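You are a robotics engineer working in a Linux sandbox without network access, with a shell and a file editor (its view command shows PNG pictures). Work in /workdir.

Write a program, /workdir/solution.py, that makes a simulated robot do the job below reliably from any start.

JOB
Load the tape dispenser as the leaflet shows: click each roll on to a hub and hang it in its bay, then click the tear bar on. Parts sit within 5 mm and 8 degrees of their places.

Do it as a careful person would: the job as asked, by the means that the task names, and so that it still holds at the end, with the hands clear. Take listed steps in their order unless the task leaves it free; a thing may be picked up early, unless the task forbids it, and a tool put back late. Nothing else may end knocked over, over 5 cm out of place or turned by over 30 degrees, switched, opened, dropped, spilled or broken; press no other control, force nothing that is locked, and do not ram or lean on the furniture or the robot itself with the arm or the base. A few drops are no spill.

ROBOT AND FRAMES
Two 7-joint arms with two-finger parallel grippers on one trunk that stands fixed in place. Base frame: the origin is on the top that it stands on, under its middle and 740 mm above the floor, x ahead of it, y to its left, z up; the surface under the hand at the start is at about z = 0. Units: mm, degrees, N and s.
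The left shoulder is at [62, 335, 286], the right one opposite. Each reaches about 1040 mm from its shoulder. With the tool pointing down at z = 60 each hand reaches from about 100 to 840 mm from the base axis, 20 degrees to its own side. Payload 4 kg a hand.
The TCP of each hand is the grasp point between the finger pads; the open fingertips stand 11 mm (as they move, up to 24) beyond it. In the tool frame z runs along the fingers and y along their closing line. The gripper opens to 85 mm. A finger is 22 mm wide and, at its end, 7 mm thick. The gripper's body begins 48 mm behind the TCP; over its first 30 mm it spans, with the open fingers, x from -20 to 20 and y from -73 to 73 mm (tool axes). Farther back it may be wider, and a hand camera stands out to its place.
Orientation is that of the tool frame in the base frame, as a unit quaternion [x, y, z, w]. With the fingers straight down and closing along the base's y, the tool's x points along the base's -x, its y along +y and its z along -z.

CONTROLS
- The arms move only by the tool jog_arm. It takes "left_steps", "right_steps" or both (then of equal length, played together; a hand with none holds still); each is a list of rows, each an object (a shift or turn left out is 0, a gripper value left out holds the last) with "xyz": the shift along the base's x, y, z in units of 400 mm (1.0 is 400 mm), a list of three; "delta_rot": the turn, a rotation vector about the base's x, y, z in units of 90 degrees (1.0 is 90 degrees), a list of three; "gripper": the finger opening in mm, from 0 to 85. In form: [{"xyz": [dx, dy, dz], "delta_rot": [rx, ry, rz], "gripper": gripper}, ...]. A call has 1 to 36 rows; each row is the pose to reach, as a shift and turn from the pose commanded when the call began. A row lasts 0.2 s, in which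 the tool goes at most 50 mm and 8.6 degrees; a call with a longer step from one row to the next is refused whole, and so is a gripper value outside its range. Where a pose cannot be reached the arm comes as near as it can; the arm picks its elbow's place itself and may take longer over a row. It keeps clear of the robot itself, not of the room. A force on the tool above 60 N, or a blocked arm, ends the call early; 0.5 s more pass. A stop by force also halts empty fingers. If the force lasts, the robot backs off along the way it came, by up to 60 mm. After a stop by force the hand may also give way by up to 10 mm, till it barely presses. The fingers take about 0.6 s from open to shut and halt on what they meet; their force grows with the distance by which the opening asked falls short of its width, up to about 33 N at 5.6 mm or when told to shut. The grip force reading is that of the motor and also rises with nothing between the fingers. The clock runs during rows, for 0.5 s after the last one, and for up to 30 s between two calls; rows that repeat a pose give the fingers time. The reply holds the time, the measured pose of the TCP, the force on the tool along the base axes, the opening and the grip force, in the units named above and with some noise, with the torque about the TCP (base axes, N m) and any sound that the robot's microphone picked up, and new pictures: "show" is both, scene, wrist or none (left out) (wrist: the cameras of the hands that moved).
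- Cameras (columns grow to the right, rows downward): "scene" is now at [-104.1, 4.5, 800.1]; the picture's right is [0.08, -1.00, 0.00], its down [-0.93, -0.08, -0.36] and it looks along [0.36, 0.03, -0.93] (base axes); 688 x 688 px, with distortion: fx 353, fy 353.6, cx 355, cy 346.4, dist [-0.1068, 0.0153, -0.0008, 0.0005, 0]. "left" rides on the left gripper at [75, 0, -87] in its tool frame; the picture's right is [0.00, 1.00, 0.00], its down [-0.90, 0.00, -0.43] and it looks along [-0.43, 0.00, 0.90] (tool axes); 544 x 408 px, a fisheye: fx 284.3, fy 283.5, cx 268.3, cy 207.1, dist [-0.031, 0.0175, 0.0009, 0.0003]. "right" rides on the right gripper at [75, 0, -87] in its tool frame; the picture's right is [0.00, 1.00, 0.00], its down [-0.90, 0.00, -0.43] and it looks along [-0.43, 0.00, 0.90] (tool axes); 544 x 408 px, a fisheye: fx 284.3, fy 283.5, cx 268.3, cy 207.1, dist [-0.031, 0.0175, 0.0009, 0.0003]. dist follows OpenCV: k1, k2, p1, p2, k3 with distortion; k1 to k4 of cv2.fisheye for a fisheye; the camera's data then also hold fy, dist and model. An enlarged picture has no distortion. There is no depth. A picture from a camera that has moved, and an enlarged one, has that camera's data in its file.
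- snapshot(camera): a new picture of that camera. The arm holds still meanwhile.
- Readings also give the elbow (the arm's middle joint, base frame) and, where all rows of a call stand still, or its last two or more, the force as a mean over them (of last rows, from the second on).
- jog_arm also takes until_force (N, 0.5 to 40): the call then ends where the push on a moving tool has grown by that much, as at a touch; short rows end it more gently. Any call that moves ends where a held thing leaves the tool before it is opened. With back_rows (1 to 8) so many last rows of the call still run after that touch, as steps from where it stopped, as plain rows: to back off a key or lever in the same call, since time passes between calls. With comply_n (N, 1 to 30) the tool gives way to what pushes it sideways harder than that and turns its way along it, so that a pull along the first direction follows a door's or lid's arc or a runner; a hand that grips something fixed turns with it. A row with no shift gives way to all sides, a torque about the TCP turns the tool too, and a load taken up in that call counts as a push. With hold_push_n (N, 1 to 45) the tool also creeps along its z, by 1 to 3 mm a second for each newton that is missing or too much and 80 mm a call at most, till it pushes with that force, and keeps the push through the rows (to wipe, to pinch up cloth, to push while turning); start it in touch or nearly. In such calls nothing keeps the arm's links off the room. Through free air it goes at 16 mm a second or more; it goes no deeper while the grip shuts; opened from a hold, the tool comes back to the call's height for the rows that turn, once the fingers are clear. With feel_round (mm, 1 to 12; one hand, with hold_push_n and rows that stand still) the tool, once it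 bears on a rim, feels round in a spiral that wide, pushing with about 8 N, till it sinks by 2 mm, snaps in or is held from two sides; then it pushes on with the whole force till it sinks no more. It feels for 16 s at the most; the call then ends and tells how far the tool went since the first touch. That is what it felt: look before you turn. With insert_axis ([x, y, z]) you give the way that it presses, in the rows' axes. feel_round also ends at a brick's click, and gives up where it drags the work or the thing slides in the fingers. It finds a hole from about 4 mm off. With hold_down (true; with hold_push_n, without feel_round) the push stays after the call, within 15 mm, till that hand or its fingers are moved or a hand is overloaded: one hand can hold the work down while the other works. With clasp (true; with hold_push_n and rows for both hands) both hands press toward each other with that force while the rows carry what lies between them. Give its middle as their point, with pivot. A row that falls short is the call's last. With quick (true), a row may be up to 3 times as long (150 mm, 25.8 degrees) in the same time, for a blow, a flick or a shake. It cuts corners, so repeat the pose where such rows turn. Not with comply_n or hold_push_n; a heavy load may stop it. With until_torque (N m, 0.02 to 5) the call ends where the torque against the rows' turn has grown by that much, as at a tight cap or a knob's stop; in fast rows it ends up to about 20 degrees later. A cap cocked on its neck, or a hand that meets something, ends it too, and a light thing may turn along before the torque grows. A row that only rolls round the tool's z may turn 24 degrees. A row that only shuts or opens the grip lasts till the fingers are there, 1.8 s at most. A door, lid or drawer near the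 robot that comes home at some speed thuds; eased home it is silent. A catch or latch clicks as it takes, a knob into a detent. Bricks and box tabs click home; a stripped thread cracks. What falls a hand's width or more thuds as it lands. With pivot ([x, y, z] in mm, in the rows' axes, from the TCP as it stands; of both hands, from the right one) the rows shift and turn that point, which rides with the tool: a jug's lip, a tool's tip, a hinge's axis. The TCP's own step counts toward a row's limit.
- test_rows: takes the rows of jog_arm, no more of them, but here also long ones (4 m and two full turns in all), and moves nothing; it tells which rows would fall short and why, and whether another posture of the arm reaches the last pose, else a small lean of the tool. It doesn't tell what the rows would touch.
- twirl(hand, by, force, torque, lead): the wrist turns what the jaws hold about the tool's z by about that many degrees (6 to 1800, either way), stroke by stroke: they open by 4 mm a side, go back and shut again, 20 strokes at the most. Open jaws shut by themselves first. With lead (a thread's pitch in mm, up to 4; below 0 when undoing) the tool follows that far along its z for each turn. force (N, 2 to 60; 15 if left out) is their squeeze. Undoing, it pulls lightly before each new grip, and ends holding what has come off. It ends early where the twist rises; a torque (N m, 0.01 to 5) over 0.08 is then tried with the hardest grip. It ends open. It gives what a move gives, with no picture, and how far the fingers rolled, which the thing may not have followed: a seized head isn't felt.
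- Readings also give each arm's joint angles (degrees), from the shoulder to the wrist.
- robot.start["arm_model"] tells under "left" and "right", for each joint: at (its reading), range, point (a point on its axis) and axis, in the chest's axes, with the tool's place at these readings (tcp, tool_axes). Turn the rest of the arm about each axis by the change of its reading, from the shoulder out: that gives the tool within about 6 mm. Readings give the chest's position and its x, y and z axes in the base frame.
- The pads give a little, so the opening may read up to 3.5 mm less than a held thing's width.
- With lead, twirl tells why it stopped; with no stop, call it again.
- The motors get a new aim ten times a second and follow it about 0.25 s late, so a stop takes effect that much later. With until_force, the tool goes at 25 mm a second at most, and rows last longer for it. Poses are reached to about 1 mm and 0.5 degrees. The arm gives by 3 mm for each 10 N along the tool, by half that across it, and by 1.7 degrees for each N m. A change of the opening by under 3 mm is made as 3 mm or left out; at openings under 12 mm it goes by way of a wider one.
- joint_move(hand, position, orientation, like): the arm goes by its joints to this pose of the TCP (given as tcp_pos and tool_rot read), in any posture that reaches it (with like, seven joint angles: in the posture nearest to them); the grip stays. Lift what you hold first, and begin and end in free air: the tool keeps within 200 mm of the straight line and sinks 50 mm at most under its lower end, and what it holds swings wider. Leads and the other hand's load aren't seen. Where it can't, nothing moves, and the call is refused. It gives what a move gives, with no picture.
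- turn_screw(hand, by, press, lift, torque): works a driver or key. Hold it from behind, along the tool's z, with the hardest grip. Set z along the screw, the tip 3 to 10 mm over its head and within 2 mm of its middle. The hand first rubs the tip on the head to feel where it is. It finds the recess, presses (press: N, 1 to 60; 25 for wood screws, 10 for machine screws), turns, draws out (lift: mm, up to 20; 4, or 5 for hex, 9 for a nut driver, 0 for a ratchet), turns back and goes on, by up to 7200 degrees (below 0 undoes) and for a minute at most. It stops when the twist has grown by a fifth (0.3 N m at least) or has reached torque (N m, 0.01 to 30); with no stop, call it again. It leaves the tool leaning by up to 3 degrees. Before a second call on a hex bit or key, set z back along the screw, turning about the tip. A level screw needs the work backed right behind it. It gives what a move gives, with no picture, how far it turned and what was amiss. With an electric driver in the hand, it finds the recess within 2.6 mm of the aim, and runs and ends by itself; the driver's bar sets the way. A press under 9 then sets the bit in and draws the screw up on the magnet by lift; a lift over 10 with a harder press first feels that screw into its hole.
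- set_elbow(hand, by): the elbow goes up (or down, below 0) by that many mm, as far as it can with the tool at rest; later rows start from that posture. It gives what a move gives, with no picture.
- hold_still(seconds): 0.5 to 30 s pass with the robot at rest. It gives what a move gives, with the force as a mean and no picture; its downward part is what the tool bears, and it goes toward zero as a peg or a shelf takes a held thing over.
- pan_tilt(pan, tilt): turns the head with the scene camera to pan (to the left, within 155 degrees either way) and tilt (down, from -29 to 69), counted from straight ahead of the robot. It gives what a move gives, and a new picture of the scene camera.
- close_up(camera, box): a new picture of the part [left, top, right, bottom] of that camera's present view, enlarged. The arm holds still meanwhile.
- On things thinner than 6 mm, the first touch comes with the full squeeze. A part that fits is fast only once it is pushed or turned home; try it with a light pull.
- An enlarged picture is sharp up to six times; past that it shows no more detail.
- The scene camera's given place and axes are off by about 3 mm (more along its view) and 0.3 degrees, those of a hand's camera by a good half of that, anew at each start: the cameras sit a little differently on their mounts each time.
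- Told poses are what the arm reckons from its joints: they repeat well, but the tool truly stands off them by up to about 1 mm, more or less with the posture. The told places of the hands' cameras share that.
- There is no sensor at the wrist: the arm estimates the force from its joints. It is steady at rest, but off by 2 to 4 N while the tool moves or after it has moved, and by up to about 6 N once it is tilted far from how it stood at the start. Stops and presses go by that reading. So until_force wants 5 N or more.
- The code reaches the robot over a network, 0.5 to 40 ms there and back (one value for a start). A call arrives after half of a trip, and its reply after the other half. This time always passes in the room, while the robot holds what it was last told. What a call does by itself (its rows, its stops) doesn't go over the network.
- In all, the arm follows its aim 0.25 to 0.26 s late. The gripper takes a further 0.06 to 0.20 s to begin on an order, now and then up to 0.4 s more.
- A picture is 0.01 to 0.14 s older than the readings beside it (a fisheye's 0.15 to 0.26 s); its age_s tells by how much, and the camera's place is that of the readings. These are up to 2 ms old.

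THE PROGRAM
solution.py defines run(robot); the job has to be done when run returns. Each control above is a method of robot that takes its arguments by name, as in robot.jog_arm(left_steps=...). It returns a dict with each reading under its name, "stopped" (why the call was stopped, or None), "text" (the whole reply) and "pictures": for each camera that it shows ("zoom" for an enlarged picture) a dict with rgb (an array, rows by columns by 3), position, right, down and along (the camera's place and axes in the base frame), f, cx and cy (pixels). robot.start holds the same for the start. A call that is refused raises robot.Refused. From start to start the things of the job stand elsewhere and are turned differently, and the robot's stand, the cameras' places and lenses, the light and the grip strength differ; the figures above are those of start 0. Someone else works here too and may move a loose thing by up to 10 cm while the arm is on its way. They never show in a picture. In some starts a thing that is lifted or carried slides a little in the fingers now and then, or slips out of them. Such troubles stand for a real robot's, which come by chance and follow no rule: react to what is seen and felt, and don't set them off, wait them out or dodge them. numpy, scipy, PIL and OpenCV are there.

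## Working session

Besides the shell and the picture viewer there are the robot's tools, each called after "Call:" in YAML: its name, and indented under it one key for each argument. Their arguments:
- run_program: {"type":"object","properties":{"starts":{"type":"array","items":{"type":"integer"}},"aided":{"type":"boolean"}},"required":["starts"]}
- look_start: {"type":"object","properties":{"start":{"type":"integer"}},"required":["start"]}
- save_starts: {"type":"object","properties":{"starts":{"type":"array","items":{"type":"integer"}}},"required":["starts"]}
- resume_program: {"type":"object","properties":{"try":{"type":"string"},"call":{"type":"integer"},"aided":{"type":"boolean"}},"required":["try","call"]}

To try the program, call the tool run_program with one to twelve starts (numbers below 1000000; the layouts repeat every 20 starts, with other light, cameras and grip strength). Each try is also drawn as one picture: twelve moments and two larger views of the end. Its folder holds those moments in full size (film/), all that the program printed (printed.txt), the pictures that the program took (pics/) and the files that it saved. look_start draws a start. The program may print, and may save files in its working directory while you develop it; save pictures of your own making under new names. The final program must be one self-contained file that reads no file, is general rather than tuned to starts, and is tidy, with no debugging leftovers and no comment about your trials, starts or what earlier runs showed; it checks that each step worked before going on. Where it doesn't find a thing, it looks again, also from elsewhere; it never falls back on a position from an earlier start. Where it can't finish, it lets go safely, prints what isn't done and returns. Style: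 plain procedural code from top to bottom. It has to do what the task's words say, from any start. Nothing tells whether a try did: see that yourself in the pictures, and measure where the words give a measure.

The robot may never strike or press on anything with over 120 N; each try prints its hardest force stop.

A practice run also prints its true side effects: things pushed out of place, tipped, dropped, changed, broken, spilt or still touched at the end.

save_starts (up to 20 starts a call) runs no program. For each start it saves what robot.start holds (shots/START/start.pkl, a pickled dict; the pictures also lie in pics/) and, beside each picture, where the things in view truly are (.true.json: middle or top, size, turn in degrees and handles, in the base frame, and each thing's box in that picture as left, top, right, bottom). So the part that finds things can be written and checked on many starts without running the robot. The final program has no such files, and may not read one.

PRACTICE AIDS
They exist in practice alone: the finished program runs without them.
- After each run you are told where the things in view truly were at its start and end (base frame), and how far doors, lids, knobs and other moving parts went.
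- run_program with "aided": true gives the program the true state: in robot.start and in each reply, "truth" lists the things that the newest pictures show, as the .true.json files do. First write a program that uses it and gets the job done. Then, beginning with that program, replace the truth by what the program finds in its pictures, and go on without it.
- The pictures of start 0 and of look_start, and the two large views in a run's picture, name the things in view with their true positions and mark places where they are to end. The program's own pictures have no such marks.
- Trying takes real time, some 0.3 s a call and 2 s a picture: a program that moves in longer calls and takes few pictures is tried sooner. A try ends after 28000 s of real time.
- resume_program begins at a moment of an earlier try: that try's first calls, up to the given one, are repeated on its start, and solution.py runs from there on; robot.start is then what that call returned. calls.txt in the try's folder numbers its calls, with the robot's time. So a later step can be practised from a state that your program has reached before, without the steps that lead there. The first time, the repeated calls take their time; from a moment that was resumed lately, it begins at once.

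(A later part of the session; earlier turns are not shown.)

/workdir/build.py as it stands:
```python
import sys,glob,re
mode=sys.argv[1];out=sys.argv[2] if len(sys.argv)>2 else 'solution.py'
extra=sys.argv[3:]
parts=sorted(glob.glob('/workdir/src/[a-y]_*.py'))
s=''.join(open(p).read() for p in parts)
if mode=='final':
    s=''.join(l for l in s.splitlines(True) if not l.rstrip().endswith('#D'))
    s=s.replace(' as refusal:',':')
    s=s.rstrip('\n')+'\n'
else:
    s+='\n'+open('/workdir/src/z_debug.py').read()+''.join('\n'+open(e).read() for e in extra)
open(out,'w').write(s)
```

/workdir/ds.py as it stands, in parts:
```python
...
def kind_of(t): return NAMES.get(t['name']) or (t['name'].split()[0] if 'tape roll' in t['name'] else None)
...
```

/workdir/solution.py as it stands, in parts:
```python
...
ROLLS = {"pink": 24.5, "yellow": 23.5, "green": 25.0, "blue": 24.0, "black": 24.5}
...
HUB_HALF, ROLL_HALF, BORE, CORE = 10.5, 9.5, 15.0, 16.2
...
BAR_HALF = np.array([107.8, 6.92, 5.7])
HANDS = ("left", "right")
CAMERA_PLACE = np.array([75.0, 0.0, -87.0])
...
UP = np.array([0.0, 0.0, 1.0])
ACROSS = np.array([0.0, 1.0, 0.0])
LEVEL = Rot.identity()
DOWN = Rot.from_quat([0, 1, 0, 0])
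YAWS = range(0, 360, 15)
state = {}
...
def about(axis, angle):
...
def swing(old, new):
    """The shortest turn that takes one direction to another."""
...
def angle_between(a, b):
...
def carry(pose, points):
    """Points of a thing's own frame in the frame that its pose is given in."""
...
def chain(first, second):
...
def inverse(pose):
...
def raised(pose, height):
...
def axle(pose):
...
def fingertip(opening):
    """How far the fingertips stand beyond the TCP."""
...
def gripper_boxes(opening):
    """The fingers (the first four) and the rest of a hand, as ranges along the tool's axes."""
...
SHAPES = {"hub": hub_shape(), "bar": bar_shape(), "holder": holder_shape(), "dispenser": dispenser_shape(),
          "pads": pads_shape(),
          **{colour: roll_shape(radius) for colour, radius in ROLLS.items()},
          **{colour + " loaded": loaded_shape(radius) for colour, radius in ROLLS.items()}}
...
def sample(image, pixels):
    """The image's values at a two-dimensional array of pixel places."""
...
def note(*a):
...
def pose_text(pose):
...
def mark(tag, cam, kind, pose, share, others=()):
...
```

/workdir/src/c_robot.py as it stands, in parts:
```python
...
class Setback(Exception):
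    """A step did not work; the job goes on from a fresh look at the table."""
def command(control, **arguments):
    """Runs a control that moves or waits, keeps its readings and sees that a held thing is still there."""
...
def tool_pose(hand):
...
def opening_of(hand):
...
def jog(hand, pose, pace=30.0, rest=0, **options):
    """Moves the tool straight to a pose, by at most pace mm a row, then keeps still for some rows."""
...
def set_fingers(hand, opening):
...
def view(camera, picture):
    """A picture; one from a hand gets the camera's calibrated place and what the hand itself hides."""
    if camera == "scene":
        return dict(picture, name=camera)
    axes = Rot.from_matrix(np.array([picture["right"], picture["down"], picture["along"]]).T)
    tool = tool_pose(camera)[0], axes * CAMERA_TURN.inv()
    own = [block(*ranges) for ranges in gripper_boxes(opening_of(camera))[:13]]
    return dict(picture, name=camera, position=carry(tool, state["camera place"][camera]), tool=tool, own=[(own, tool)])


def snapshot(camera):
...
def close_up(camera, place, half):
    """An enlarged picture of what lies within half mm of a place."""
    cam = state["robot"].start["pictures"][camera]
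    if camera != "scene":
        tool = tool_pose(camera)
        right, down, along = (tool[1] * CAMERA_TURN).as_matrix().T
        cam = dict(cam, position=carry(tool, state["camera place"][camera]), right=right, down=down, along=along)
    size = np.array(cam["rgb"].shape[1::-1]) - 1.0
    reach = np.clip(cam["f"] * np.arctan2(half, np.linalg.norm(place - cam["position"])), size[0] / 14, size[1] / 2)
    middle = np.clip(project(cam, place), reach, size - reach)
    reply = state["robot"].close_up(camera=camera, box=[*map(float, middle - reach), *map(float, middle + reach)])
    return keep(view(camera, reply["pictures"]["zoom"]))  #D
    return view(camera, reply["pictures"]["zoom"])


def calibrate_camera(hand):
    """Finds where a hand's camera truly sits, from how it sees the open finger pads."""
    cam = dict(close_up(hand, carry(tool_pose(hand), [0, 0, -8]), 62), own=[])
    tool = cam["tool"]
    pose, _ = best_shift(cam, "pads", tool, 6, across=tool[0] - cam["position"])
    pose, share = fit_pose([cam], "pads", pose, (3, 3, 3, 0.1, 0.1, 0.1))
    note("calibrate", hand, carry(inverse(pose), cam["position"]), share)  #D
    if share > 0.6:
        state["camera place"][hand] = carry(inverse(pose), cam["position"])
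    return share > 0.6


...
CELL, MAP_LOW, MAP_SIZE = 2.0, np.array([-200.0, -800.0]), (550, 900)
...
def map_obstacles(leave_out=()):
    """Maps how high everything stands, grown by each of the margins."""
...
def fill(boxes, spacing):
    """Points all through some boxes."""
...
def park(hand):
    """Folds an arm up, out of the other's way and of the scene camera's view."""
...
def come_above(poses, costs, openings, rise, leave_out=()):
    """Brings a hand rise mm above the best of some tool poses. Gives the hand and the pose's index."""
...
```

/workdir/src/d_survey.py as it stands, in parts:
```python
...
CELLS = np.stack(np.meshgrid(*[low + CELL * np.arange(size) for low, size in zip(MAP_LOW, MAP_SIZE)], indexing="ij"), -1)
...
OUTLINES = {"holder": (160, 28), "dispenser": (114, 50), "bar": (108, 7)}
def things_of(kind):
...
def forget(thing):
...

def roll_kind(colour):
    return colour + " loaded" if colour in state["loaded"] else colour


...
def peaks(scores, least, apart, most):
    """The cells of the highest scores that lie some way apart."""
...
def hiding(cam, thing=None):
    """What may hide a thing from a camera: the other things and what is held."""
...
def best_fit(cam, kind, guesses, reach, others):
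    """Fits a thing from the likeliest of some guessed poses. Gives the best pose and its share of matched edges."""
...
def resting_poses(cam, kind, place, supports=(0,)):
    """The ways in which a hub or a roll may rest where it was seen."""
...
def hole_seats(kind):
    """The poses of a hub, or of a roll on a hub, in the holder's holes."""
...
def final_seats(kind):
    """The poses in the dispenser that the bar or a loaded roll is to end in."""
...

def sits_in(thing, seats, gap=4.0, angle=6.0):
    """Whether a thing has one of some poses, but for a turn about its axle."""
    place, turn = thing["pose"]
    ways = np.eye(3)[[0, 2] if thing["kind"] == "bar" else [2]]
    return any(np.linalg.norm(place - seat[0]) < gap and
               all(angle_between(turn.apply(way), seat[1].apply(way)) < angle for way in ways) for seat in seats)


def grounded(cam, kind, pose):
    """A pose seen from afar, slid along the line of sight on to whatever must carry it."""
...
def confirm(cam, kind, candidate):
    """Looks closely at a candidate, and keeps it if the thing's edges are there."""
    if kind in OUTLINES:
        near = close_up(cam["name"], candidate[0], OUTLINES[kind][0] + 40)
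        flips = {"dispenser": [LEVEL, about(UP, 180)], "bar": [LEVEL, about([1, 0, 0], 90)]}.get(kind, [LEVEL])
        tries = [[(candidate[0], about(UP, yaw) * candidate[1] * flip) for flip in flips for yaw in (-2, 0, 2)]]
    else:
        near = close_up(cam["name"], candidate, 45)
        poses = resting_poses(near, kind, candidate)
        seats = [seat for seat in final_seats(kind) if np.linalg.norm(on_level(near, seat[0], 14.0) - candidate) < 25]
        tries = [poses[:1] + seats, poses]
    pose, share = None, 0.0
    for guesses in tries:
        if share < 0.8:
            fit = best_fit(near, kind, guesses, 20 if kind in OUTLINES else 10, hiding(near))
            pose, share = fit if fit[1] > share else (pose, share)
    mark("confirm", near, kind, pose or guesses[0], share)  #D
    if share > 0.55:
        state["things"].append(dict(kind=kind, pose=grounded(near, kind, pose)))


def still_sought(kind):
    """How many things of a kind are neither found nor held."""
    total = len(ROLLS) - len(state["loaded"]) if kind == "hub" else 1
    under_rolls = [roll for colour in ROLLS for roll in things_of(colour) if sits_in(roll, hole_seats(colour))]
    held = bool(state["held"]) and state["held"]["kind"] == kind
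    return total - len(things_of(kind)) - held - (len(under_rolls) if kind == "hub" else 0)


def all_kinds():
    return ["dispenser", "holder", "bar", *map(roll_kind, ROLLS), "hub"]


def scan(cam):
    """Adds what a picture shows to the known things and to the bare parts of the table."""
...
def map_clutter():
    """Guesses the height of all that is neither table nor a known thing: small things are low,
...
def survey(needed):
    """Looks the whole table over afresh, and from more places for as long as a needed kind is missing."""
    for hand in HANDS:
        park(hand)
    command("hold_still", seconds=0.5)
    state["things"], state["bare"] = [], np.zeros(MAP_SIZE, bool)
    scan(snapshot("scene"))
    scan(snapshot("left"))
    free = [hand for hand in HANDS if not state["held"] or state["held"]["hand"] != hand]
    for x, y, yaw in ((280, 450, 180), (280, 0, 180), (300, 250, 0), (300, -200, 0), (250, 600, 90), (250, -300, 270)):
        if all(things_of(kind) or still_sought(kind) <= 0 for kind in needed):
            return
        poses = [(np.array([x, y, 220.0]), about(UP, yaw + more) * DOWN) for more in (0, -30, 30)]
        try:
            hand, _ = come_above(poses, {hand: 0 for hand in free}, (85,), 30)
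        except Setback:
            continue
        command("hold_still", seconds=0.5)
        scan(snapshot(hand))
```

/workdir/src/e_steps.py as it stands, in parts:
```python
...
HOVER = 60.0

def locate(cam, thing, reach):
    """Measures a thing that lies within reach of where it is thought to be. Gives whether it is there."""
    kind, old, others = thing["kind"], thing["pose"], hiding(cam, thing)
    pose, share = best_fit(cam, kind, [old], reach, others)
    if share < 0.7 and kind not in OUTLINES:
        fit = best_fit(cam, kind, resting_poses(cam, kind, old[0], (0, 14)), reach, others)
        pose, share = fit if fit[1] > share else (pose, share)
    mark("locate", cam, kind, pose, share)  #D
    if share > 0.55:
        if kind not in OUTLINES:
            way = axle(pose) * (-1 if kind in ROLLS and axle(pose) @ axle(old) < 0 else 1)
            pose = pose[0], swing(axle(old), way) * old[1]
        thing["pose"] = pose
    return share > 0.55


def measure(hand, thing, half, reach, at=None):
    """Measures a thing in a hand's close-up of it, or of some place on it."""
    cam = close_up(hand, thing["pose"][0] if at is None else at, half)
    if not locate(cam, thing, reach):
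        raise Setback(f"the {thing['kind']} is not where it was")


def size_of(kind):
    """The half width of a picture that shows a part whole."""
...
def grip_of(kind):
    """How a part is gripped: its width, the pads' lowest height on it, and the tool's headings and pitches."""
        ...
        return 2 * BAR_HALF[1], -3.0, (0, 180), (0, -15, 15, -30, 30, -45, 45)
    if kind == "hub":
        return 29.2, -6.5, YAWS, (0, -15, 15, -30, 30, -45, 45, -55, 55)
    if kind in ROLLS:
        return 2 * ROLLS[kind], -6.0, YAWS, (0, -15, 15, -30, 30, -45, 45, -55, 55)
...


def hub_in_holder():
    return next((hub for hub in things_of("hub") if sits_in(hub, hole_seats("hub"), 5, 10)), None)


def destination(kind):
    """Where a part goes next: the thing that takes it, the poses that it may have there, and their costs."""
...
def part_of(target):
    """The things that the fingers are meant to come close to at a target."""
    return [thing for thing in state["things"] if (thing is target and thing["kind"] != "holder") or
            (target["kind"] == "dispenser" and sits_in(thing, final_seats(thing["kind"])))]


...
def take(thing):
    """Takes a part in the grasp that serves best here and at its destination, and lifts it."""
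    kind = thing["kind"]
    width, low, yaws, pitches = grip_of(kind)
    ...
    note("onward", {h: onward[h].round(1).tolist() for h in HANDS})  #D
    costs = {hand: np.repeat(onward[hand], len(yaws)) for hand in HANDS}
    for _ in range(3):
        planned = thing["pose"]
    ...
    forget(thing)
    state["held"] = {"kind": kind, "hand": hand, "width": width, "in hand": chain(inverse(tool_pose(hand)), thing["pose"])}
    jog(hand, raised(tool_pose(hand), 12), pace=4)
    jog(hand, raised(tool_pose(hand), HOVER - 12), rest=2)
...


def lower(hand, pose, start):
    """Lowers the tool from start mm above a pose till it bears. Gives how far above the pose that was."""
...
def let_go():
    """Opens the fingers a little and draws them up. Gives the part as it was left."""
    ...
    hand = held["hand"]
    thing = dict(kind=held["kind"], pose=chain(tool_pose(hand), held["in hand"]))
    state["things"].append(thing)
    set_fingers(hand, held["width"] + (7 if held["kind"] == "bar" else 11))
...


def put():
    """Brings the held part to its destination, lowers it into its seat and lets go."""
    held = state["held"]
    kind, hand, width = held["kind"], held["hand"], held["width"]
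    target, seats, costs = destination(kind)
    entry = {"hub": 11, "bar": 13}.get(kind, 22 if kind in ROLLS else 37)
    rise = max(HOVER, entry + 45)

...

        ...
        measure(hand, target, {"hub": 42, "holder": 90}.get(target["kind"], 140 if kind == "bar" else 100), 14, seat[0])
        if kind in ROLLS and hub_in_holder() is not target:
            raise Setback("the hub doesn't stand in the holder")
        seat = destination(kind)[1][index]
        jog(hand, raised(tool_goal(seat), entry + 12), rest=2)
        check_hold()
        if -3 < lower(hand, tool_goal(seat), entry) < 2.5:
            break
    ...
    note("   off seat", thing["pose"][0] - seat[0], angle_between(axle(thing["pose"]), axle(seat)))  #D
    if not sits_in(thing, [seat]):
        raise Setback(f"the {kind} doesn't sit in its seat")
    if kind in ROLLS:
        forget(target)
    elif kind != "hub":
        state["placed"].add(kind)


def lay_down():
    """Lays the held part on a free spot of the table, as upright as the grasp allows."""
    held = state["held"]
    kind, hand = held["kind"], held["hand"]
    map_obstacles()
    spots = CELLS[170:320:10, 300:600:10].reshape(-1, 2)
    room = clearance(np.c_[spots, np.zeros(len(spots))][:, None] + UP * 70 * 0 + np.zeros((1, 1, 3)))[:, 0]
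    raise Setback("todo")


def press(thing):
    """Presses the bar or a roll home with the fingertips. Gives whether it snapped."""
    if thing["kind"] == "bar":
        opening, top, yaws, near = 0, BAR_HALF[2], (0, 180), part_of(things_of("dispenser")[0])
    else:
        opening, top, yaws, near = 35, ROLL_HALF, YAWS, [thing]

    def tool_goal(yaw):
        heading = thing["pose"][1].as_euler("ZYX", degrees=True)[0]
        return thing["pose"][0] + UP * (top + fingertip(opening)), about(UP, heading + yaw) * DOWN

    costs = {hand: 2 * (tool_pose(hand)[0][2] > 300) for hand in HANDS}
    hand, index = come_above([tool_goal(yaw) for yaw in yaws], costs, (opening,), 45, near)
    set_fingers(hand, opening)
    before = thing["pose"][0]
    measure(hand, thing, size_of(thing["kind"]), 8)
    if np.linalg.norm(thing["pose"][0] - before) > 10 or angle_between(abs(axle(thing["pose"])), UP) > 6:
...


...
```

```bash
cd /workdir && python3 - <<'EOF'
import re
p='src/c_robot.py';s=open(p).read()
s=s.replace('''    """A picture; one from a hand gets the camera's calibrated place and what the hand itself hides."""
    if camera == "scene":
        return dict(picture, name=camera)
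''','''    """A picture with its camera's calibrated place; one from a hand also gets what the hand itself hides."""
    if camera == "scene":
        return dict(picture, name=camera, position=picture["position"] + state["scene shift"])
''')
s=s.replace('''    cam = state["robot"].start["pictures"][camera]
    if camera != "scene":
        tool''','''    cam = state["robot"].start["pictures"][camera]
    if camera == "scene":
        cam = view(camera, cam)
    else:
        tool''')
s=s.replace('''    """Finds where a hand's camera truly sits, from how it sees the open finger pads."""
''','''    """Finds where a hand's camera truly sits, from how it sees the open finger pads."""
    if opening_of(hand) < 84:
        set_fingers(hand, 85)
        command("hold_still", seconds=0.5)
''')
s=s.replace('''        state["camera place"][hand] = carry(inverse(pose), cam["position"])
    return share > 0.6
''','''        state["camera place"][hand] = carry(inverse(pose), cam["position"])
        state["calibrated"].add(hand)
''')
open(p,'w').write(s)

p='src/d_survey.py';s=open(p).read()
s=s.replace('def sits_in(thing, seats, gap=4.0, angle=6.0):','def sits_in(thing, seats, gap=4.5, angle=7.0):')
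s=s.replace('''        state["things"].append(dict(kind=kind, pose=grounded(near, kind, pose)))''','''        state["things"].append({"kind": kind, "pose": grounded(near, kind, pose), "seen by": cam["name"]})''')
s=s.replace('''    command("hold_still", seconds=0.5)
    state["things"], state["bare"] = [], np.zeros(MAP_SIZE, bool)
    scan(snapshot("scene"))
    scan(snapshot("left"))
    free = [hand for hand in HANDS if not state["held"] or state["held"]["hand"] != hand]
''','''    command("hold_still", seconds=0.5)
    free = [hand for hand in HANDS if not state["held"] or state["held"]["hand"] != hand]
    for hand in free:
        if hand not in state["calibrated"]:
            calibrate_camera(hand)
    state["things"], state["bare"] = [], np.zeros(MAP_SIZE, bool)
    scan(snapshot("scene"))
    scan(snapshot("left"))
''')
open(p,'w').write(s)

p='src/e_steps.py';s=open(p).read()
a=s.index('def locate(');b=s.index('def measure(')
s=s[:a]+'''def riders(carrier):
    """The parts that sit in the holder or in the dispenser."""
    seats = {"holder": hole_seats, "dispenser": final_seats}.get(carrier["kind"], lambda kind: [])
    return [thing for thing in state["things"] if sits_in(thing, seats(thing["kind"]))]


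def align_scene(error):
    """Corrects the scene camera, and all that it alone has seen, by one more of its errors that a hand has found."""
    state["scene errors"].append(state["scene shift"] + error * [1, 1, 0])
    change = np.median(state["scene errors"], 0) - state["scene shift"]
    state["scene shift"] = state["scene shift"] + change
    for thing in state["things"]:
        if thing["seen by"] == "scene":
            thing["pose"] = thing["pose"][0] + change, thing["pose"][1]


def locate(cam, thing, reach):
    """Measures a thing that lies within reach of where it is thought to be. Gives whether it is there."""
    kind, old, others = thing["kind"], thing["pose"], hiding(cam, thing)
    pose, share = best_fit(cam, kind, [old], reach, others)
    if share < 0.7 and kind not in OUTLINES:
        fit = best_fit(cam, kind, resting_poses(cam, kind, old[0], (0, 14)), reach, others)
        pose, share = fit if fit[1] > share else (pose, share)
    mark("locate", cam, kind, pose, share)  #D
    if share < 0.55:
        return False
    if kind not in OUTLINES:
        way = axle(pose) * (-1 if kind in ROLLS and axle(pose) @ axle(old) < 0 else 1)
        pose = pose[0], swing(axle(old), way) * old[1]
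    seated = [(rider, chain(inverse(old), rider["pose"])) for rider in riders(thing)]
    if thing["seen by"] == "scene" and np.linalg.norm(pose[0] - old[0]) < 13:
        align_scene(pose[0] - old[0])
    for part, seat in seated + [(thing, (np.zeros(3), LEVEL))]:
        part.update({"pose": chain(pose, seat), "seen by": cam["name"]})
    return True


'''+s[b:]
s=s.replace('''    if kind == "hub":
        return 29.2, -6.5, YAWS, (0, -15, 15, -30, 30, -45, 45, -55, 55)
''','''    if kind == "hub":
        return 29.2, -6.5, YAWS, (0, -15, 15, -30, 30, -45, 45, -55, 55, -75, 75, -90, 90)
''')
s=s.replace('''sits_in(hub, hole_seats("hub"), 5, 10)), None)''','''sits_in(hub, hole_seats("hub"))), None)''')
s=s.replace('''    return [thing for thing in state["things"] if (thing is target and thing["kind"] != "holder") or
            (target["kind"] == "dispenser" and sits_in(thing, final_seats(thing["kind"])))]
''','''    return [] if target["kind"] == "holder" else [target, *riders(target)]
''')
s=s.replace('''    """Takes a part in the grasp that serves best here and at its destination, and lifts it."""''','''    """Takes a part in the grasp that serves best here and at its destination, and lifts it.
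    Where no grasp serves at both, it is taken only to be laid down better."""''')
s=s.replace('''    costs = {hand: np.repeat(onward[hand], len(yaws)) for hand in HANDS}
''','''    costs = {hand: np.repeat(np.minimum(onward[hand], 80 + np.abs(pitches) / 5), len(yaws)) for hand in HANDS}
''')
s=s.replace('''    state["held"] = {"kind": kind, "hand": hand, "width": width, "in hand": chain(inverse(tool_pose(hand)), thing["pose"])}
''','''    state["snapped"] = False
    state["held"] = {"kind": kind, "hand": hand, "width": width, "in hand": chain(inverse(tool_pose(hand)), thing["pose"]),
                     "tries": 2 if costs[hand][index] < 80 else 0}
''')
s=s.replace('''    thing = dict(kind=held["kind"], pose=chain(tool_pose(hand), held["in hand"]))
''','''    thing = {"kind": held["kind"], "pose": chain(tool_pose(hand), held["in hand"]), "seen by": hand}
''')
s=s.replace('''    kind, hand, width = held["kind"], held["hand"], held["width"]
    target, seats, costs = destination(kind)
''','''    kind, hand, width = held["kind"], held["hand"], held["width"]
    held["tries"] -= 1
    target, seats, costs = destination(kind)
''')
s=s.replace('''        if kind in ROLLS and hub_in_holder() is not target:
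            raise Setback("the hub doesn't stand in the holder")
''','''        if kind in ROLLS and hub_in_holder() is not target:
            measure(hand, the("holder"), 110, 14, target["pose"][0])
            measure(hand, target, 42, 14)
            if hub_in_holder() is not target:
                return
''')
s=s.replace('''    if not sits_in(thing, [seat]):
        raise Setback(f"the {kind} doesn't sit in its seat")
    if kind in ROLLS:
        forget(target)
    elif kind != "hub":
        state["placed"].add(kind)
''','''    if kind in ROLLS and sits_in(thing, [seat]):
        forget(target)
    elif in_place(kind):
        state["placed"].add(kind)
''')
a=s.index('def lay_down(');b=s.index('def press(')
s=s[:a]+'''def lay_down():
    """Lays the held part on a free spot of the table, as upright as the grasp allows."""
    held = state["held"]
    kind, hand, openings = held["kind"], held["hand"], (held["width"], held["width"] + 12)
    map_obstacles()
    room = cv2.distanceTransform((state["grown"][0] == 0).astype(np.uint8), cv2.DIST_L2, 3) * CELL
    remote = np.linalg.norm((CELLS - [320, 100 if hand == "left" else 0]) * [1.5, 1], axis=2) / 8
    outline = carry(held["in hand"], SHAPES[kind]["edges"][::5, :3])
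    fingers = np.vstack([fill(gripper_boxes(opening)[:4], 50) for opening in openings])
    poses, costs = [], []
    for cell in peaks(100 + np.minimum(room, 70) - remote, 0, 70, 8):
        for turn in [about(UP, yaw) * about(ACROSS, lean) * DOWN for yaw in range(0, 360, 30) for lean in range(-50, 51, 10)]:
            points = turn.apply(outline)
            height = max(-points[:, 2].min(), 2.5 - turn.apply(fingers)[:, 2].min())
            place = np.r_[CELLS[cell] - turn.apply(held["in hand"][0])[:2], height]
            gap = sample(room, ((place + points)[None, :, 1::-1] - MAP_LOW[::-1]) / CELL).min()
            tilt = angle_between(axle((place, turn * held["in hand"][1])), UP)
            poses.append((place, turn))
            costs.append((tilt if kind == "hub" else min(tilt, 180 - tilt)) / 2 + remote[cell] / 4 + 300 / gap if gap > 8 else np.inf)
    _, index = come_above(poses, {hand: np.array(costs)}, openings, HOVER)
    lower(hand, poses[index], 10)
    let_go()
    raise Setback(f"the {kind} had to be laid down")


'''+s[b:]
a=s.index('def press(');
s=s[:a]+'''def press(thing, seats):
    """Presses the bar or a roll home with the fingertips, if it lies ready in one of some seats."""
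    kind = thing["kind"]
    if kind == "bar":
        opening, top, yaws, near = 0, BAR_HALF[2], (0, 180), part_of(the("dispenser"))
    else:
        opening, top, yaws, near = 35, ROLL_HALF, YAWS, [thing]

    def tool_goal(yaw):
        heading = thing["pose"][1].as_euler("ZYX", degrees=True)[0]
        return thing["pose"][0] + UP * (top + fingertip(opening)), about(UP, heading + yaw) * DOWN

    costs = {hand: 2 * (tool_pose(hand)[0][2] > 300) for hand in HANDS}
    hand, index = come_above([tool_goal(yaw) for yaw in yaws], costs, (opening,), 45, near)
    set_fingers(hand, opening)
    measure(hand, thing, size_of(kind), 8)
    if not sits_in(thing, seats(kind)):
        measure(hand, the("dispenser" if kind == "bar" else "holder"), 130, 14, thing["pose"][0])
        measure(hand, thing, size_of(kind), 8)
        if not sits_in(thing, seats(kind)):
            return
    pose = tool_goal(yaws[index])
    if -4 < lower(hand, pose, 6) < 4:
        for force in (18, 26, 35, 45):
            if not state["snapped"]:
                command("jog_arm", **{hand + "_steps": [{"xyz": [0, 0, 0]}] * 6}, hold_push_n=force)
    jog(hand, raised(tool_pose(hand), 25), pace=8)
    jog(hand, raised(pose, 45), rest=2)
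    if not state["snapped"]:
        raise Setback(f"the {kind} didn't click")
    state["snapped"] = False
    state["clicked"].add(kind)
    thing["kind"] = kind_of(kind)
    measure(hand, thing, size_of(kind), 5)


# ---------------------------------------------------------------- the job

def in_place(kind):
    return any(sits_in(thing, final_seats(kind)) for thing in things_of(kind))


def undone():
    """The parts that are not yet clicked and in their place, in the leaflet's order."""
    return [part for part in [*ROLLS, "bar"] if part not in state["clicked"] or not in_place(kind_of(part))]


def needed_kinds():
    """The kinds of thing that are already placed or that the next steps need."""
    part = next((colour for colour in ROLLS if colour + " loaded" not in state["placed"]), "bar")
    return ["dispenser", *state["placed"], kind_of(part)] + (["holder", "hub"] if kind_of(part) in ROLLS else [])


def the(kind):
    if not things_of(kind):
        raise Setback(f"the {kind} is not to be seen")
    return things_of(kind)[0]


def next_hub():
    """The hub that is most in the way at the holder."""
    the("hub")
    holder = inverse(the("holder")["pose"])
    return min(things_of("hub"),
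               key=lambda hub: np.linalg.norm(np.maximum(abs(carry(holder, hub["pose"][0])[:2]) - OUTLINES["holder"], 0)))


def next_step(part):
    """Does the next step for a roll or for the bar."""
    held, kind = state["held"], kind_of(part)
    the("holder" if kind in ROLLS else "dispenser")
    if held and held["tries"] > 0 and (hub_in_holder() or held["kind"] not in ROLLS):
        put()
    elif held:
        lay_down()
    elif kind == "bar" and in_place(kind):
        press(the(kind), final_seats)
    elif kind in ROLLS and sits_in(the(kind), hole_seats(kind)):
        press(the(kind), hole_seats)
    elif kind in ROLLS and not hub_in_holder():
        take(next_hub())
    else:
        take(the(kind))


def back_off():
    """Draws both hands up, clear of the things on the table."""
    for hand in HANDS:
        height = tool_pose(hand)[0][2]
        if height < 100:
            jog(hand, raised(tool_pose(hand), 115 - height), pace=10)


def give_up():
    """Lets go of what is held, clears the hands away and tells what isn't done."""
    for step in (back_off, lambda: state["held"] and lay_down(), lambda: state["held"] and set_down_here(),
                 lambda: [park(hand) for hand in HANDS]):
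        try:
            step()
        except (Setback, state["robot"].Refused) as setback:
            print(f"While clearing away: {setback}.")
    print("Not done:", ", ".join(undone()))


def set_down_here():
    """Lowers the held part straight on to whatever is under it and lets go."""
    hand = state["held"]["hand"]
    jog(hand, raised(tool_pose(hand), 10 - tool_pose(hand)[0][2]), pace=10, until_force=6)
    let_go()


def run(robot):
    state.update({"robot": robot, "reading": robot.start, "things": [], "bare": np.zeros(MAP_SIZE, bool),
                  "held": None, "snapped": False, "clicked": set(), "placed": set(),
                  "camera place": {hand: CAMERA_PLACE for hand in HANDS}, "calibrated": set(),
                  "scene shift": np.zeros(3), "scene errors": []})
    map_clutter()
    effort = [0] * (len(ROLLS) + 2)
    while max(effort) < 45:
        try:
            back_off()
            survey(needed_kinds())
            note("SURVEY", state["scene shift"], *[f"\\n   {t['kind']} {pose_text(t['pose'])}" for t in state["things"]])  #D
            if not undone():
                print("The dispenser is loaded.")
                return
            while undone() and max(effort) < 45:
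                effort[len(state["placed"])] += 1
                note("STEP", undone()[0], "held", state["held"] and state["held"]["kind"])  #D
                next_step(undone()[0])
        except (Setback, robot.Refused) as setback:
            effort[len(state["placed"])] += 4
            print(f"Looking again, as {setback}.")
            note("SETBACK", state["reading"]["time_s"], setback)  #D
    give_up()
'''
open(p,'w').write(s)

p='src/d_survey.py';s=open(p).read()
s=s.replace('''def roll_kind(colour):
    return colour + " loaded" if colour in state["loaded"] else colour
''','''def kind_of(part):
    """A roll counts as another kind of thing once it is clicked on to a hub."""
    return part + " loaded" if part in ROLLS and part in state["clicked"] else part
''')
s=s.replace('total = len(ROLLS) - len(state["loaded"]) if kind == "hub" else 1','total = len(ROLLS.keys() - state["clicked"]) if kind == "hub" else 1')
s=s.replace('*map(roll_kind, ROLLS)','*map(kind_of, ROLLS)')
open(p,'w').write(s)
EOF
grep -n 'roll_kind\|"loaded"\]' src/*.py; python3 build.py dev solution.py && python3 -m pyflakes solution.py 2>&1 | head
```

```text
python3.13: No module named pyflakes
```

Call:
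run_program:
  starts: [4,0,2]

```text
start 4: the program ran to its end; ended at 759 s after 545 calls; force stops 0; side effects: none; picture: runs/015_start4/film.png
truly, at the start (base frame, mm): tape dispenser middle [317.0, 12.0, 27.0], turned -95.0 degrees; tape hub middle [248.0, 232.0, 19.0], turned -117.0 degrees; tape hub middle [149.0, 246.0, 19.0], turned -103.0 degrees; tape hub middle [405.0, 260.0, 19.0], turned 147.0 degrees; tape hub middle [109.0, 169.0, 19.0], turned 9.0 degrees; tape hub middle [415.0, -138.0, 19.0], turned 178.0 degrees; pink starry tape roll middle [312.0, -174.0, 10.0], turned -80.0 degrees; yellow starry tape roll middle [319.0, 205.0, 10.0], turned -93.0 degrees; green starry tape roll middle [424.0, 27.0, 10.0], turned -31.0 degrees; blue starry tape roll middle [101.0, 16.0, 10.0], turned 179.0 degrees; black starry tape roll middle [288.0, 340.0, 10.0], turned 39.0 degrees; copper tear bar middle [309.0, -232.0, 6.0], turned -180.0 degrees; tape leaflet middle [578.0, 17.0, 133.0], turned -88.0 degrees; letter e block middle [429.0, -352.0, 12.0], turned -92.0 degrees; letter r block middle [367.0, -352.0, 12.0], turned -90.0 degrees; red line lock middle [305.0, -352.0, 10.0], turned -90.0 degrees
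truly, at the end (base frame, mm): tape dispenser middle [317.0, 12.0, 27.0], turned -95.0 degrees; tape hub middle [339.0, 94.0, 45.0], turned 175.0 degrees; tape hub middle [335.0, 53.0, 45.0], turned 175.0 degrees; tape hub middle [323.0, -73.0, 45.0], turned -5.0 degrees; tape hub middle [331.0, 10.0, 45.0], turned 175.0 degrees; tape hub middle [327.0, -31.0, 45.0], turned 175.0 degrees; pink starry tape roll middle [339.0, 93.0, 45.0], turned 175.0 degrees; yellow starry tape roll middle [335.0, 52.0, 45.0], turned -5.0 degrees; green starry tape roll middle [330.0, 9.0, 45.0], turned 175.0 degrees; blue starry tape roll middle [327.0, -32.0, 45.0], turned -5.0 degrees; black starry tape roll middle [323.0, -74.0, 45.0], turned 175.0 degrees; copper tear bar middle [277.0, 16.0, 40.0], turned 85.0 degrees; red tape gun middle [259.0, 551.0, 29.0], turned 10.0 degrees; figure one block middle [429.0, -415.0, 12.0], turned -100.0 degrees; letter e block middle [429.0, -352.0, 12.0], turned -92.0 degrees; letter j block middle [367.0, -415.0, 12.0], turned -90.0 degrees
truly, parts that move: brown carton right top flap turns from 90 (shut) to 0 (open) degrees: -0 at the start, -0 to -0 on the way, -0 at the end; brown carton back wall turns from 90 (shut) to 0 (open) degrees: 178 at the start, 178 to 178 on the way, 178 at the end; brown carton back top flap turns from 90 (shut) to 0 (open) degrees: 0 at the start, 0 to 0 on the way, 0 at the end
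The dispenser is loaded.

start 0: the program ran to its end; ended at 879 s after 661 calls; force stops 0; side effects: none; picture: runs/015_start0/film.png
truly, at the start (base frame, mm): tape dispenser middle [420.0, 0.0, 27.0], turned 83.0 degrees; tape hub middle [389.0, 296.0, 19.0], turned 95.0 degrees; tape hub middle [304.0, -129.0, 19.0], turned -44.0 degrees; tape hub middle [395.0, 176.0, 19.0], turned -40.0 degrees; tape hub middle [167.0, -76.0, 19.0], turned -79.0 degrees; tape hub middle [213.0, -143.0, 19.0], turned 86.0 degrees; pink starry tape roll middle [283.0, -256.0, 10.0], turned 72.0 degrees; yellow starry tape roll middle [286.0, 285.0, 10.0], turned -83.0 degrees; green starry tape roll middle [197.0, 260.0, 10.0], turned 134.0 degrees; blue starry tape roll middle [428.0, -176.0, 10.0], turned 13.0 degrees; black starry tape roll middle [147.0, 109.0, 10.0], turned -72.0 degrees; copper tear bar middle [475.0, -253.0, 6.0], turned -166.0 degrees; letter e block middle [479.0, -352.0, 12.0], turned -92.0 degrees; letter r block middle [417.0, -352.0, 12.0], turned -90.0 degrees; figure one block middle [479.0, -415.0, 12.0], turned -100.0 degrees; red line lock middle [355.0, -352.0, 10.0], turned -90.0 degrees
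truly, at the end (base frame, mm): tape dispenser middle [420.0, 0.0, 27.0], turned 83.0 degrees; tape hub middle [417.0, 85.0, 45.0], turned -7.0 degrees; tape hub middle [396.0, -81.0, 45.0], turned -7.0 degrees; tape hub middle [406.0, 1.0, 45.0], turned -7.0 degrees; tape hub middle [412.0, 43.0, 45.0], turned -7.0 degrees; tape hub middle [401.0, -40.0, 45.0], turned 173.0 degrees; pink starry tape roll middle [397.0, -80.0, 45.0], turned 173.0 degrees; yellow starry tape roll middle [401.0, -39.0, 45.0], turned 173.0 degrees; green starry tape roll middle [407.0, 2.0, 45.0], turned 173.0 degrees; blue starry tape roll middle [412.0, 44.0, 45.0], turned 173.0 degrees; black starry tape roll middle [417.0, 86.0, 45.0], turned -7.0 degrees; copper tear bar middle [460.0, -4.0, 40.0], turned -97.0 degrees; red tape gun middle [309.0, 551.0, 29.0], turned 10.0 degrees; letter j block middle [417.0, -415.0, 12.0], turned -90.0 degrees; letter r block middle [417.0, -352.0, 12.0], turned -90.0 degrees; letter n block middle [355.0, -415.0, 12.0], turned -88.0 degrees
truly, parts that move: brown carton right wall turns from 90 (shut) to 0 (open) degrees: 2 at the start, 2 to 2 on the way, 2 at the end; brown carton back wall turns from 90 (shut) to 0 (open) degrees: 178 at the start, 178 to 178 on the way, 178 at the end
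Looking again, as the hub is not where it was.
Looking again, as no hand can get there.
Looking again, as no hand can get there.
Looking again, as no hand can get there.
Looking again, as no hand can get there.
Looking again, as no hand can get there.
Looking again, as no hand can get there.
Looking again, as no hand can get there.
Looking again, as no hand can get there.
Looking again, as no hand can get there.
Not done: pink, yellow, bar

start 2: the program ran to its end; ended at 683 s after 523 calls; force stops 0; side effects: none; picture: runs/015_start2/film.png
truly, at the start (base frame, mm): tape dispenser middle [429.0, 122.0, 27.0], turned -84.0 degrees; tape hub middle [372.0, 290.0, 19.0], turned 175.0 degrees; tape hub middle [175.0, 7.0, 19.0], turned -75.0 degrees; tape hub middle [270.0, -134.0, 19.0], turned -106.0 degrees; tape hub middle [335.0, -46.0, 19.0], turned -103.0 degrees; tape hub middle [472.0, -201.0, 19.0], turned -147.0 degrees; pink starry tape roll middle [180.0, -134.0, 10.0], turned 179.0 degrees; yellow starry tape roll middle [155.0, 295.0, 10.0], turned -29.0 degrees; green starry tape roll middle [429.0, 401.0, 10.0], turned -88.0 degrees; blue starry tape roll middle [429.0, -67.0, 10.0], turned -150.0 degrees; black starry tape roll middle [300.0, 397.0, 10.0], turned -117.0 degrees; copper tear bar middle [460.0, -141.0, 6.0], turned 179.0 degrees; letter e block middle [479.0, -252.0, 12.0], turned -92.0 degrees; figure one block middle [479.0, -315.0, 12.0], turned -100.0 degrees; letter r block middle [417.0, -252.0, 12.0], turned -90.0 degrees; letter j block middle [417.0, -315.0, 12.0], turned -90.0 degrees
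truly, at the end (base frame, mm): tape dispenser middle [429.0, 122.0, 27.0], turned -84.0 degrees; tape hub middle [442.0, 124.0, 45.0], turned 6.0 degrees; tape hub middle [438.0, 166.0, 45.0], turned 6.0 degrees; tape hub middle [448.0, 81.0, 45.0], turned -174.0 degrees; tape hub middle [434.0, 208.0, 45.0], turned 6.0 degrees; tape hub middle [452.0, 39.0, 45.0], turned -174.0 degrees; pink starry tape roll middle [434.0, 207.0, 45.0], turned 6.0 degrees; yellow starry tape roll middle [438.0, 165.0, 45.0], turned 6.0 degrees; green starry tape roll middle [443.0, 123.0, 45.0], turned 6.0 degrees; blue starry tape roll middle [448.0, 80.0, 45.0], turned -174.0 degrees; black starry tape roll middle [452.0, 38.0, 45.0], turned -174.0 degrees; copper tear bar middle [389.0, 118.0, 40.0], turned 96.0 degrees; red tape gun middle [309.0, 651.0, 29.0], turned 10.0 degrees; type leaflet middle [624.0, -470.0, 133.0], turned -90.0 degrees; letter j block middle [417.0, -315.0, 12.0], turned -90.0 degrees; letter n block middle [355.0, -315.0, 12.0], turned -88.0 degrees
truly, parts that move: brown carton right wall turns from 90 (shut) to 0 (open) degrees: 2 at the start, 2 to 2 on the way, 2 at the end; brown carton right top flap turns from 90 (shut) to 0 (open) degrees: -0 at the start, -0 to -0 on the way, -0 at the end
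The dispenser is loaded.
```

```bash
cd /workdir && grep -nE "SETBACK|SURVEY|SEE|STEP|^   [a-z]" runs/015_start0/log.txt | cut -c1-150 | awk '/STEP bar/{f=1} f' | head -70
```

```text
657:STEP bar held None
663:SEE 133 locate bar [ 475.  -253.3    5.3] tilt 2.0 toward 114 yaw 13.8 share 0.98
665:SEE 134 locate bar [ 475.3 -253.3    5.2] tilt 1.9 toward 113 yaw 13.8 share 0.98
671:SEE 135 held bar [ 474.5 -254.    64.9] tilt 2.3 toward 140 yaw 13.9 share 0.78
672:   in hand [ 0.1   0.06 21.66] -> [-0.74  0.02 22.2 ] [-0.    1.03 -0.18]
673:STEP bar held bar
678:SEE 136 locate dispenser [420.3   0.2  -0.3] tilt 0.2 toward -23 yaw 83.3 share 0.77
680:SEE 137 held bar [459.   -4.1  64.6] tilt 1.4 toward 85 yaw 83.6 share 0.85
681:   in hand [-0.74  0.02 22.2 ] -> [-0.26  0.02 22.05] [-0.07 -1.6  -0.05]
685:   bears at [0.3  0.36 0.61]
688:SEE 138 locate bar [459.8  -4.1  39.6] tilt 0.2 toward 28 yaw 83.5 share 0.95
689:   off seat [0.37 0.33 0.39] 0.16
690:STEP bar held None
696:SEE 139 locate bar [460.   -3.8  38.9] tilt 0.1 toward 2 yaw 83.6 share 0.88
699:   bears at [0.12 0.04 0.94]
703:SEE 140 locate bar [459.7  -4.6  38.5] tilt 0.2 toward 48 yaw 83.4 share 0.9
707:SEE 142 confirm dispenser [392.9   3.7  -0.7] tilt 0.1 toward 47 yaw -97.0 share 0.6
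708:SEE 143 confirm holder [296.8  45.1  -0.8] tilt 0.1 toward -18 yaw 92.8 share 1.0
709:SEE 144 confirm bar [359.4   7.1  40. ] tilt 4.4 toward -5 yaw -97.1 share 0.54
710:SEE 145 confirm bar [485.6  -1.4   5.8] tilt 4.2 toward 176 yaw 83.4 share 0.82
711:SEE 146 confirm pink loaded [419.4  90.5  24. ] tilt 95.4 toward -90 yaw -0.4 share 0.57
712:SEE 147 confirm yellow loaded [415.7  47.2  24. ] tilt 94.3 toward -93 yaw -3.3 share 0.59
713:SEE 148 confirm green loaded [406.6   3.3  45.6] tilt 92.5 toward -95 yaw 84.8 share 0.67
714:SEE 149 confirm blue loaded [401.5 -39.   45.7] tilt 90.2 toward -97 yaw 93.8 share 0.81
715:SEE 150 confirm black loaded [395.7 -80.2  46.3] tilt 89.7 toward -97 yaw -105.6 share 0.74
716:SURVEY [5.12 2.45 0.  ] 
717:   dispenser [392.3   3.7   0.1] tilt 0.1 toward 47 yaw -97.0 
718:   holder [296.4  45.1   0.1] tilt 0.1 toward -18 yaw 92.8 
719:   bar [485.   -1.3   6.6] tilt 4.2 toward 176 yaw 83.4 
720:   pink loaded [395.8  86.7  59.3] tilt 95.4 toward -90 yaw -0.4 
721:   yellow loaded [393.   45.4  58.1] tilt 94.3 toward -93 yaw -3.3 
722:   green loaded [406.7   0.9  44.9] tilt 89.9 toward -97 yaw -132.7 
723:   blue loaded [401.6 -40.7  45. ] tilt 89.9 toward -97 yaw -132.7 
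724:   black loaded [396.5 -82.4  45. ] tilt 89.9 toward -97 yaw -132.7
725:STEP pink held None
728:SETBACK 742.8 no hand can get there
731:SEE 153 confirm dispenser [392.9   3.7  -0.7] tilt 0.1 toward 54 yaw -97.0 share 0.6
732:SEE 154 confirm holder [296.8  45.1  -0.8] tilt 0.1 toward -21 yaw 92.8 share 1.0
733:SEE 155 confirm bar [359.5   7.1  40. ] tilt 3.8 toward -4 yaw -97.1 share 0.54
734:SEE 156 confirm bar [485.6  -1.4   5.8] tilt 4.1 toward 176 yaw 83.4 share 0.82
735:SEE 157 confirm pink loaded [419.4  90.5  24. ] tilt 95.5 toward -90 yaw -0.5 share 0.58
736:SEE 158 confirm yellow loaded [415.7  47.2  24. ] tilt 94.3 toward -93 yaw -3.3 share 0.58
737:SEE 159 confirm green loaded [406.6   3.3  45.7] tilt 92.5 toward -95 yaw 84.7 share 0.67
738:SEE 160 confirm blue loaded [401.6 -39.   45.7] tilt 90.2 toward -97 yaw 92.4 share 0.82
739:SEE 161 confirm black loaded [395.7 -80.2  46.4] tilt 89.7 toward -97 yaw -104.5 share 0.74
740:SURVEY [5.12 2.45 0.  ] 
741:   dispenser [392.3   3.7   0.2] tilt 0.1 toward 54 yaw -97.0 
742:   holder [296.4  45.1   0.1] tilt 0.1 toward -21 yaw 92.8 
743:   bar [485.   -1.4   6.6] tilt 4.1 toward 176 yaw 83.4 
744:   pink loaded [395.8  86.7  59.3] tilt 95.5 toward -90 yaw -0.5 
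745:   yellow loaded [393.   45.4  58.1] tilt 94.3 toward -93 yaw -3.3 
746:   green loaded [406.7   0.9  44.9] tilt 89.9 toward -97 yaw -126.1 
747:   blue loaded [401.6 -40.7  45. ] tilt 89.9 toward -97 yaw -126.1 
748:   black loaded [396.5 -82.4  45. ] tilt 89.9 toward -97 yaw -126.1
749:STEP pink held None
752:SETBACK 757.7 no hand can get there
755:SEE 164 confirm dispenser [392.9   3.7  -0.7] tilt 0.1 toward 52 yaw -97.0 share 0.59
756:SEE 165 confirm holder [296.8  45.1  -0.8] tilt 0.1 toward -18 yaw 92.8 share 1.0
757:SEE 166 confirm bar [359.5   7.1  40. ] tilt 3.8 toward -4 yaw -97.1 share 0.54
758:SEE 167 confirm bar [485.6  -1.4   5.8] tilt 4.1 toward 177 yaw 83.4 share 0.81
759:SEE 168 confirm pink loaded [420.2  90.5  24.6] tilt 95.8 toward -91 yaw -0.8 share 0.57
760:SEE 169 confirm yellow loaded [415.7  47.2  23.9] tilt 94.3 toward -93 yaw -3.4 share 0.58
761:SEE 170 confirm green loaded [406.5   3.3  45.7] tilt 92.5 toward -95 yaw 84.8 share 0.67
762:SEE 171 confirm blue loaded [401.6 -39.   45.6] tilt 90.2 toward -97 yaw 93.2 share 0.82
763:SEE 172 confirm black loaded [395.7 -80.2  46.3] tilt 89.7 toward -97 yaw -105.3 share 0.74
764:SURVEY [5.12 2.45 0.  ] 
765:   dispenser [392.3   3.7   0.2] tilt 0.1 toward 52 yaw -97.0 
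766:   holder [296.4  45.1   0.1] tilt 0.1 toward -18 yaw 92.8 
767:   bar [485.   -1.4   6.6] tilt 4.1 toward 177 yaw 83.4 
768:   pink loaded [396.9  86.8  59.3] tilt 95.8 toward -91 yaw -0.8 
```

View /workdir/runs/015_start0/film.png

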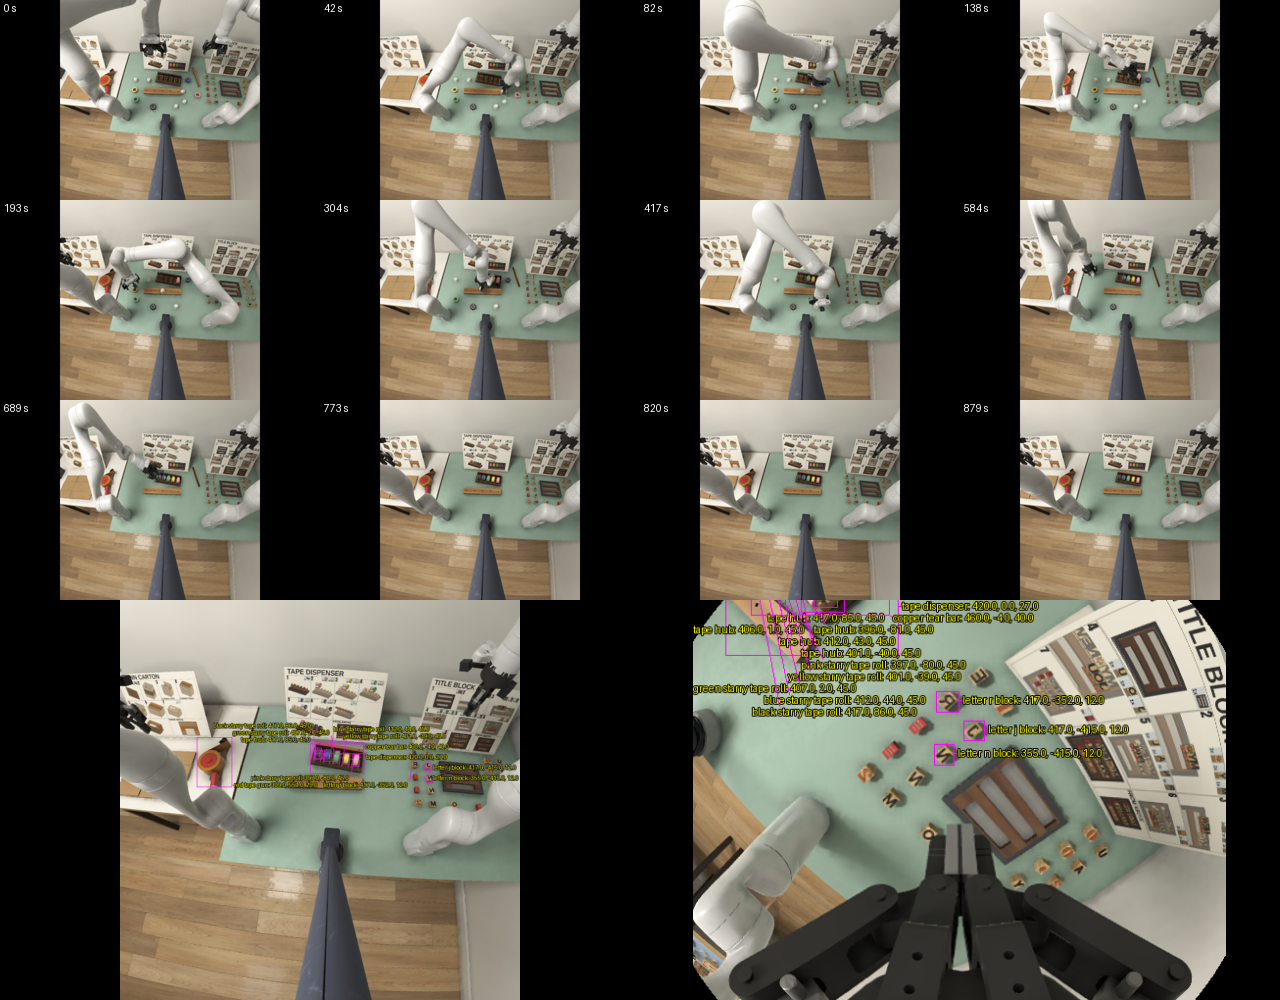

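```bash
cd /workdir && python3 dv3.py 015_start0 3 0.62 3 4 5 142 145 146 ; grep -E "SEE .* confirm" runs/015_start0/log.txt | head -14 | cut -c1-120; grep -E "SEE .* confirm" runs/015_start[24]/log.txt | cut -c1-150 | awk '{print $1,$3,$5,$6,$NF}' | tr '\n' ';' | sed 's/runs.015_//g; s/.log.txt:SEE//g'
```

```text
SEE 4 confirm dispenser [416.9  -2.2  -1.5] tilt 0.2 toward -10 yaw 83.1 share 0.79
SEE 5 confirm holder [291.1  43.   -0.8] tilt 0.1 toward -13 yaw 92.8 share 0.98
SEE 6 confirm bar [ 469.6 -255.5    5. ] tilt 1.9 toward 95 yaw 13.4 share 0.98
SEE 7 confirm pink [ 277.6 -258.2   10. ] tilt 0.2 toward 21 yaw 0.0 share 0.94
SEE 8 confirm yellow [282.1 282.2  10.1] tilt 0.2 toward -84 yaw -0.0 share 0.95
SEE 9 confirm green [193.6 257.1  10.1] tilt 0.4 toward -57 yaw 0.0 share 0.85
SEE 10 confirm blue [ 422.1 -178.4    9.6] tilt 0.2 toward -13 yaw 0.0 share 0.95
SEE 11 confirm black [143.1 106.5  10.3] tilt 0.3 toward -25 yaw 0.0 share 0.82
SEE 12 confirm hub [ 208.7 -145.1   18.4] tilt 0.3 toward 141 yaw 0.0 share 0.66
SEE 13 confirm hub [ 300.  -131.4   18. ] tilt 34.5 toward -87 yaw 0.9 share 0.78
SEE 14 confirm hub [163.  -77.7  18.2] tilt 0.4 toward 165 yaw 0.0 share 0.74
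SEE 15 confirm hub [390.4 173.2  18.6] tilt 0.5 toward -164 yaw -0.0 share 0.7
SEE 16 confirm hub [385.5 293.2  18.7] tilt 0.1 toward -164 yaw -0.0 share 0.74
SEE 103 confirm dispenser [422.    0.2  -1.3] tilt 0.3 toward -6 yaw 83.0 share 0.73
start2 confirm [430.6 117. 0.79;start2 confirm [267.4 115.9 1.0;start2 confirm [ 464.8 0.96;start2 confirm [ 181.6 0.9;start2 confirm [158.4 291.8 0.91;start2 confirm [434.7 398. 0.84;start2 confirm [433.7 -72. 0.82;start2 confirm [304.8 394.4 0.81;start2 confirm [ 475.5 0.69;start2 confirm [ 272.5 0.7;start2 confirm [338.7 -50.8 0.69;start2 confirm [177.6 3.2 0.7;start2 confirm [377. 286.3 0.67;start2 confirm [426.5 121.2 0.58;start2 confirm [263.4 120. 1.0;start2 confirm [389. 117.6 0.91;start2 confirm loaded [434.2 0.63;start2 confirm loaded [438.6 0.68;start2 confirm loaded [459. 0.71;start2 confirm loaded [446.7 0.9;start2 confirm loaded [451.9 0.73;start4 confirm [318.4 5.9 0.79;start4 confirm [217.1 14.3 1.0;start4 confirm [ 310.9 0.99;start4 confirm [ 314. 0.95;start4 confirm [321.7 198.9 0.98;start4 confirm [426.5 20.5 0.95;start4 confirm [101.2 10.8 0.63;start4 confirm [291.3 334.3 0.87;start4 confirm [ 416.5 0.63;start4 confirm [111.6 163.8 0.75;start4 confirm [408. 253.5 0.77;start4 confirm [250.7 226. 0.71;start4 confirm [151.7 240.8 0.65;start4 confirm [ 288. 0.2;start4 confirm [315. 11.8 0.57;start4 confirm [213.8 20.2 1.0;start4 confirm [275.9 15.6 1.0;start4 confirm loaded [337.7 0.71;start4 confirm loaded [333.4 0.7;start4 confirm loaded [330.1 0.76;start4 confirm loaded [324.9 0.96;start4 confirm loaded [321.7 0.77;
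```

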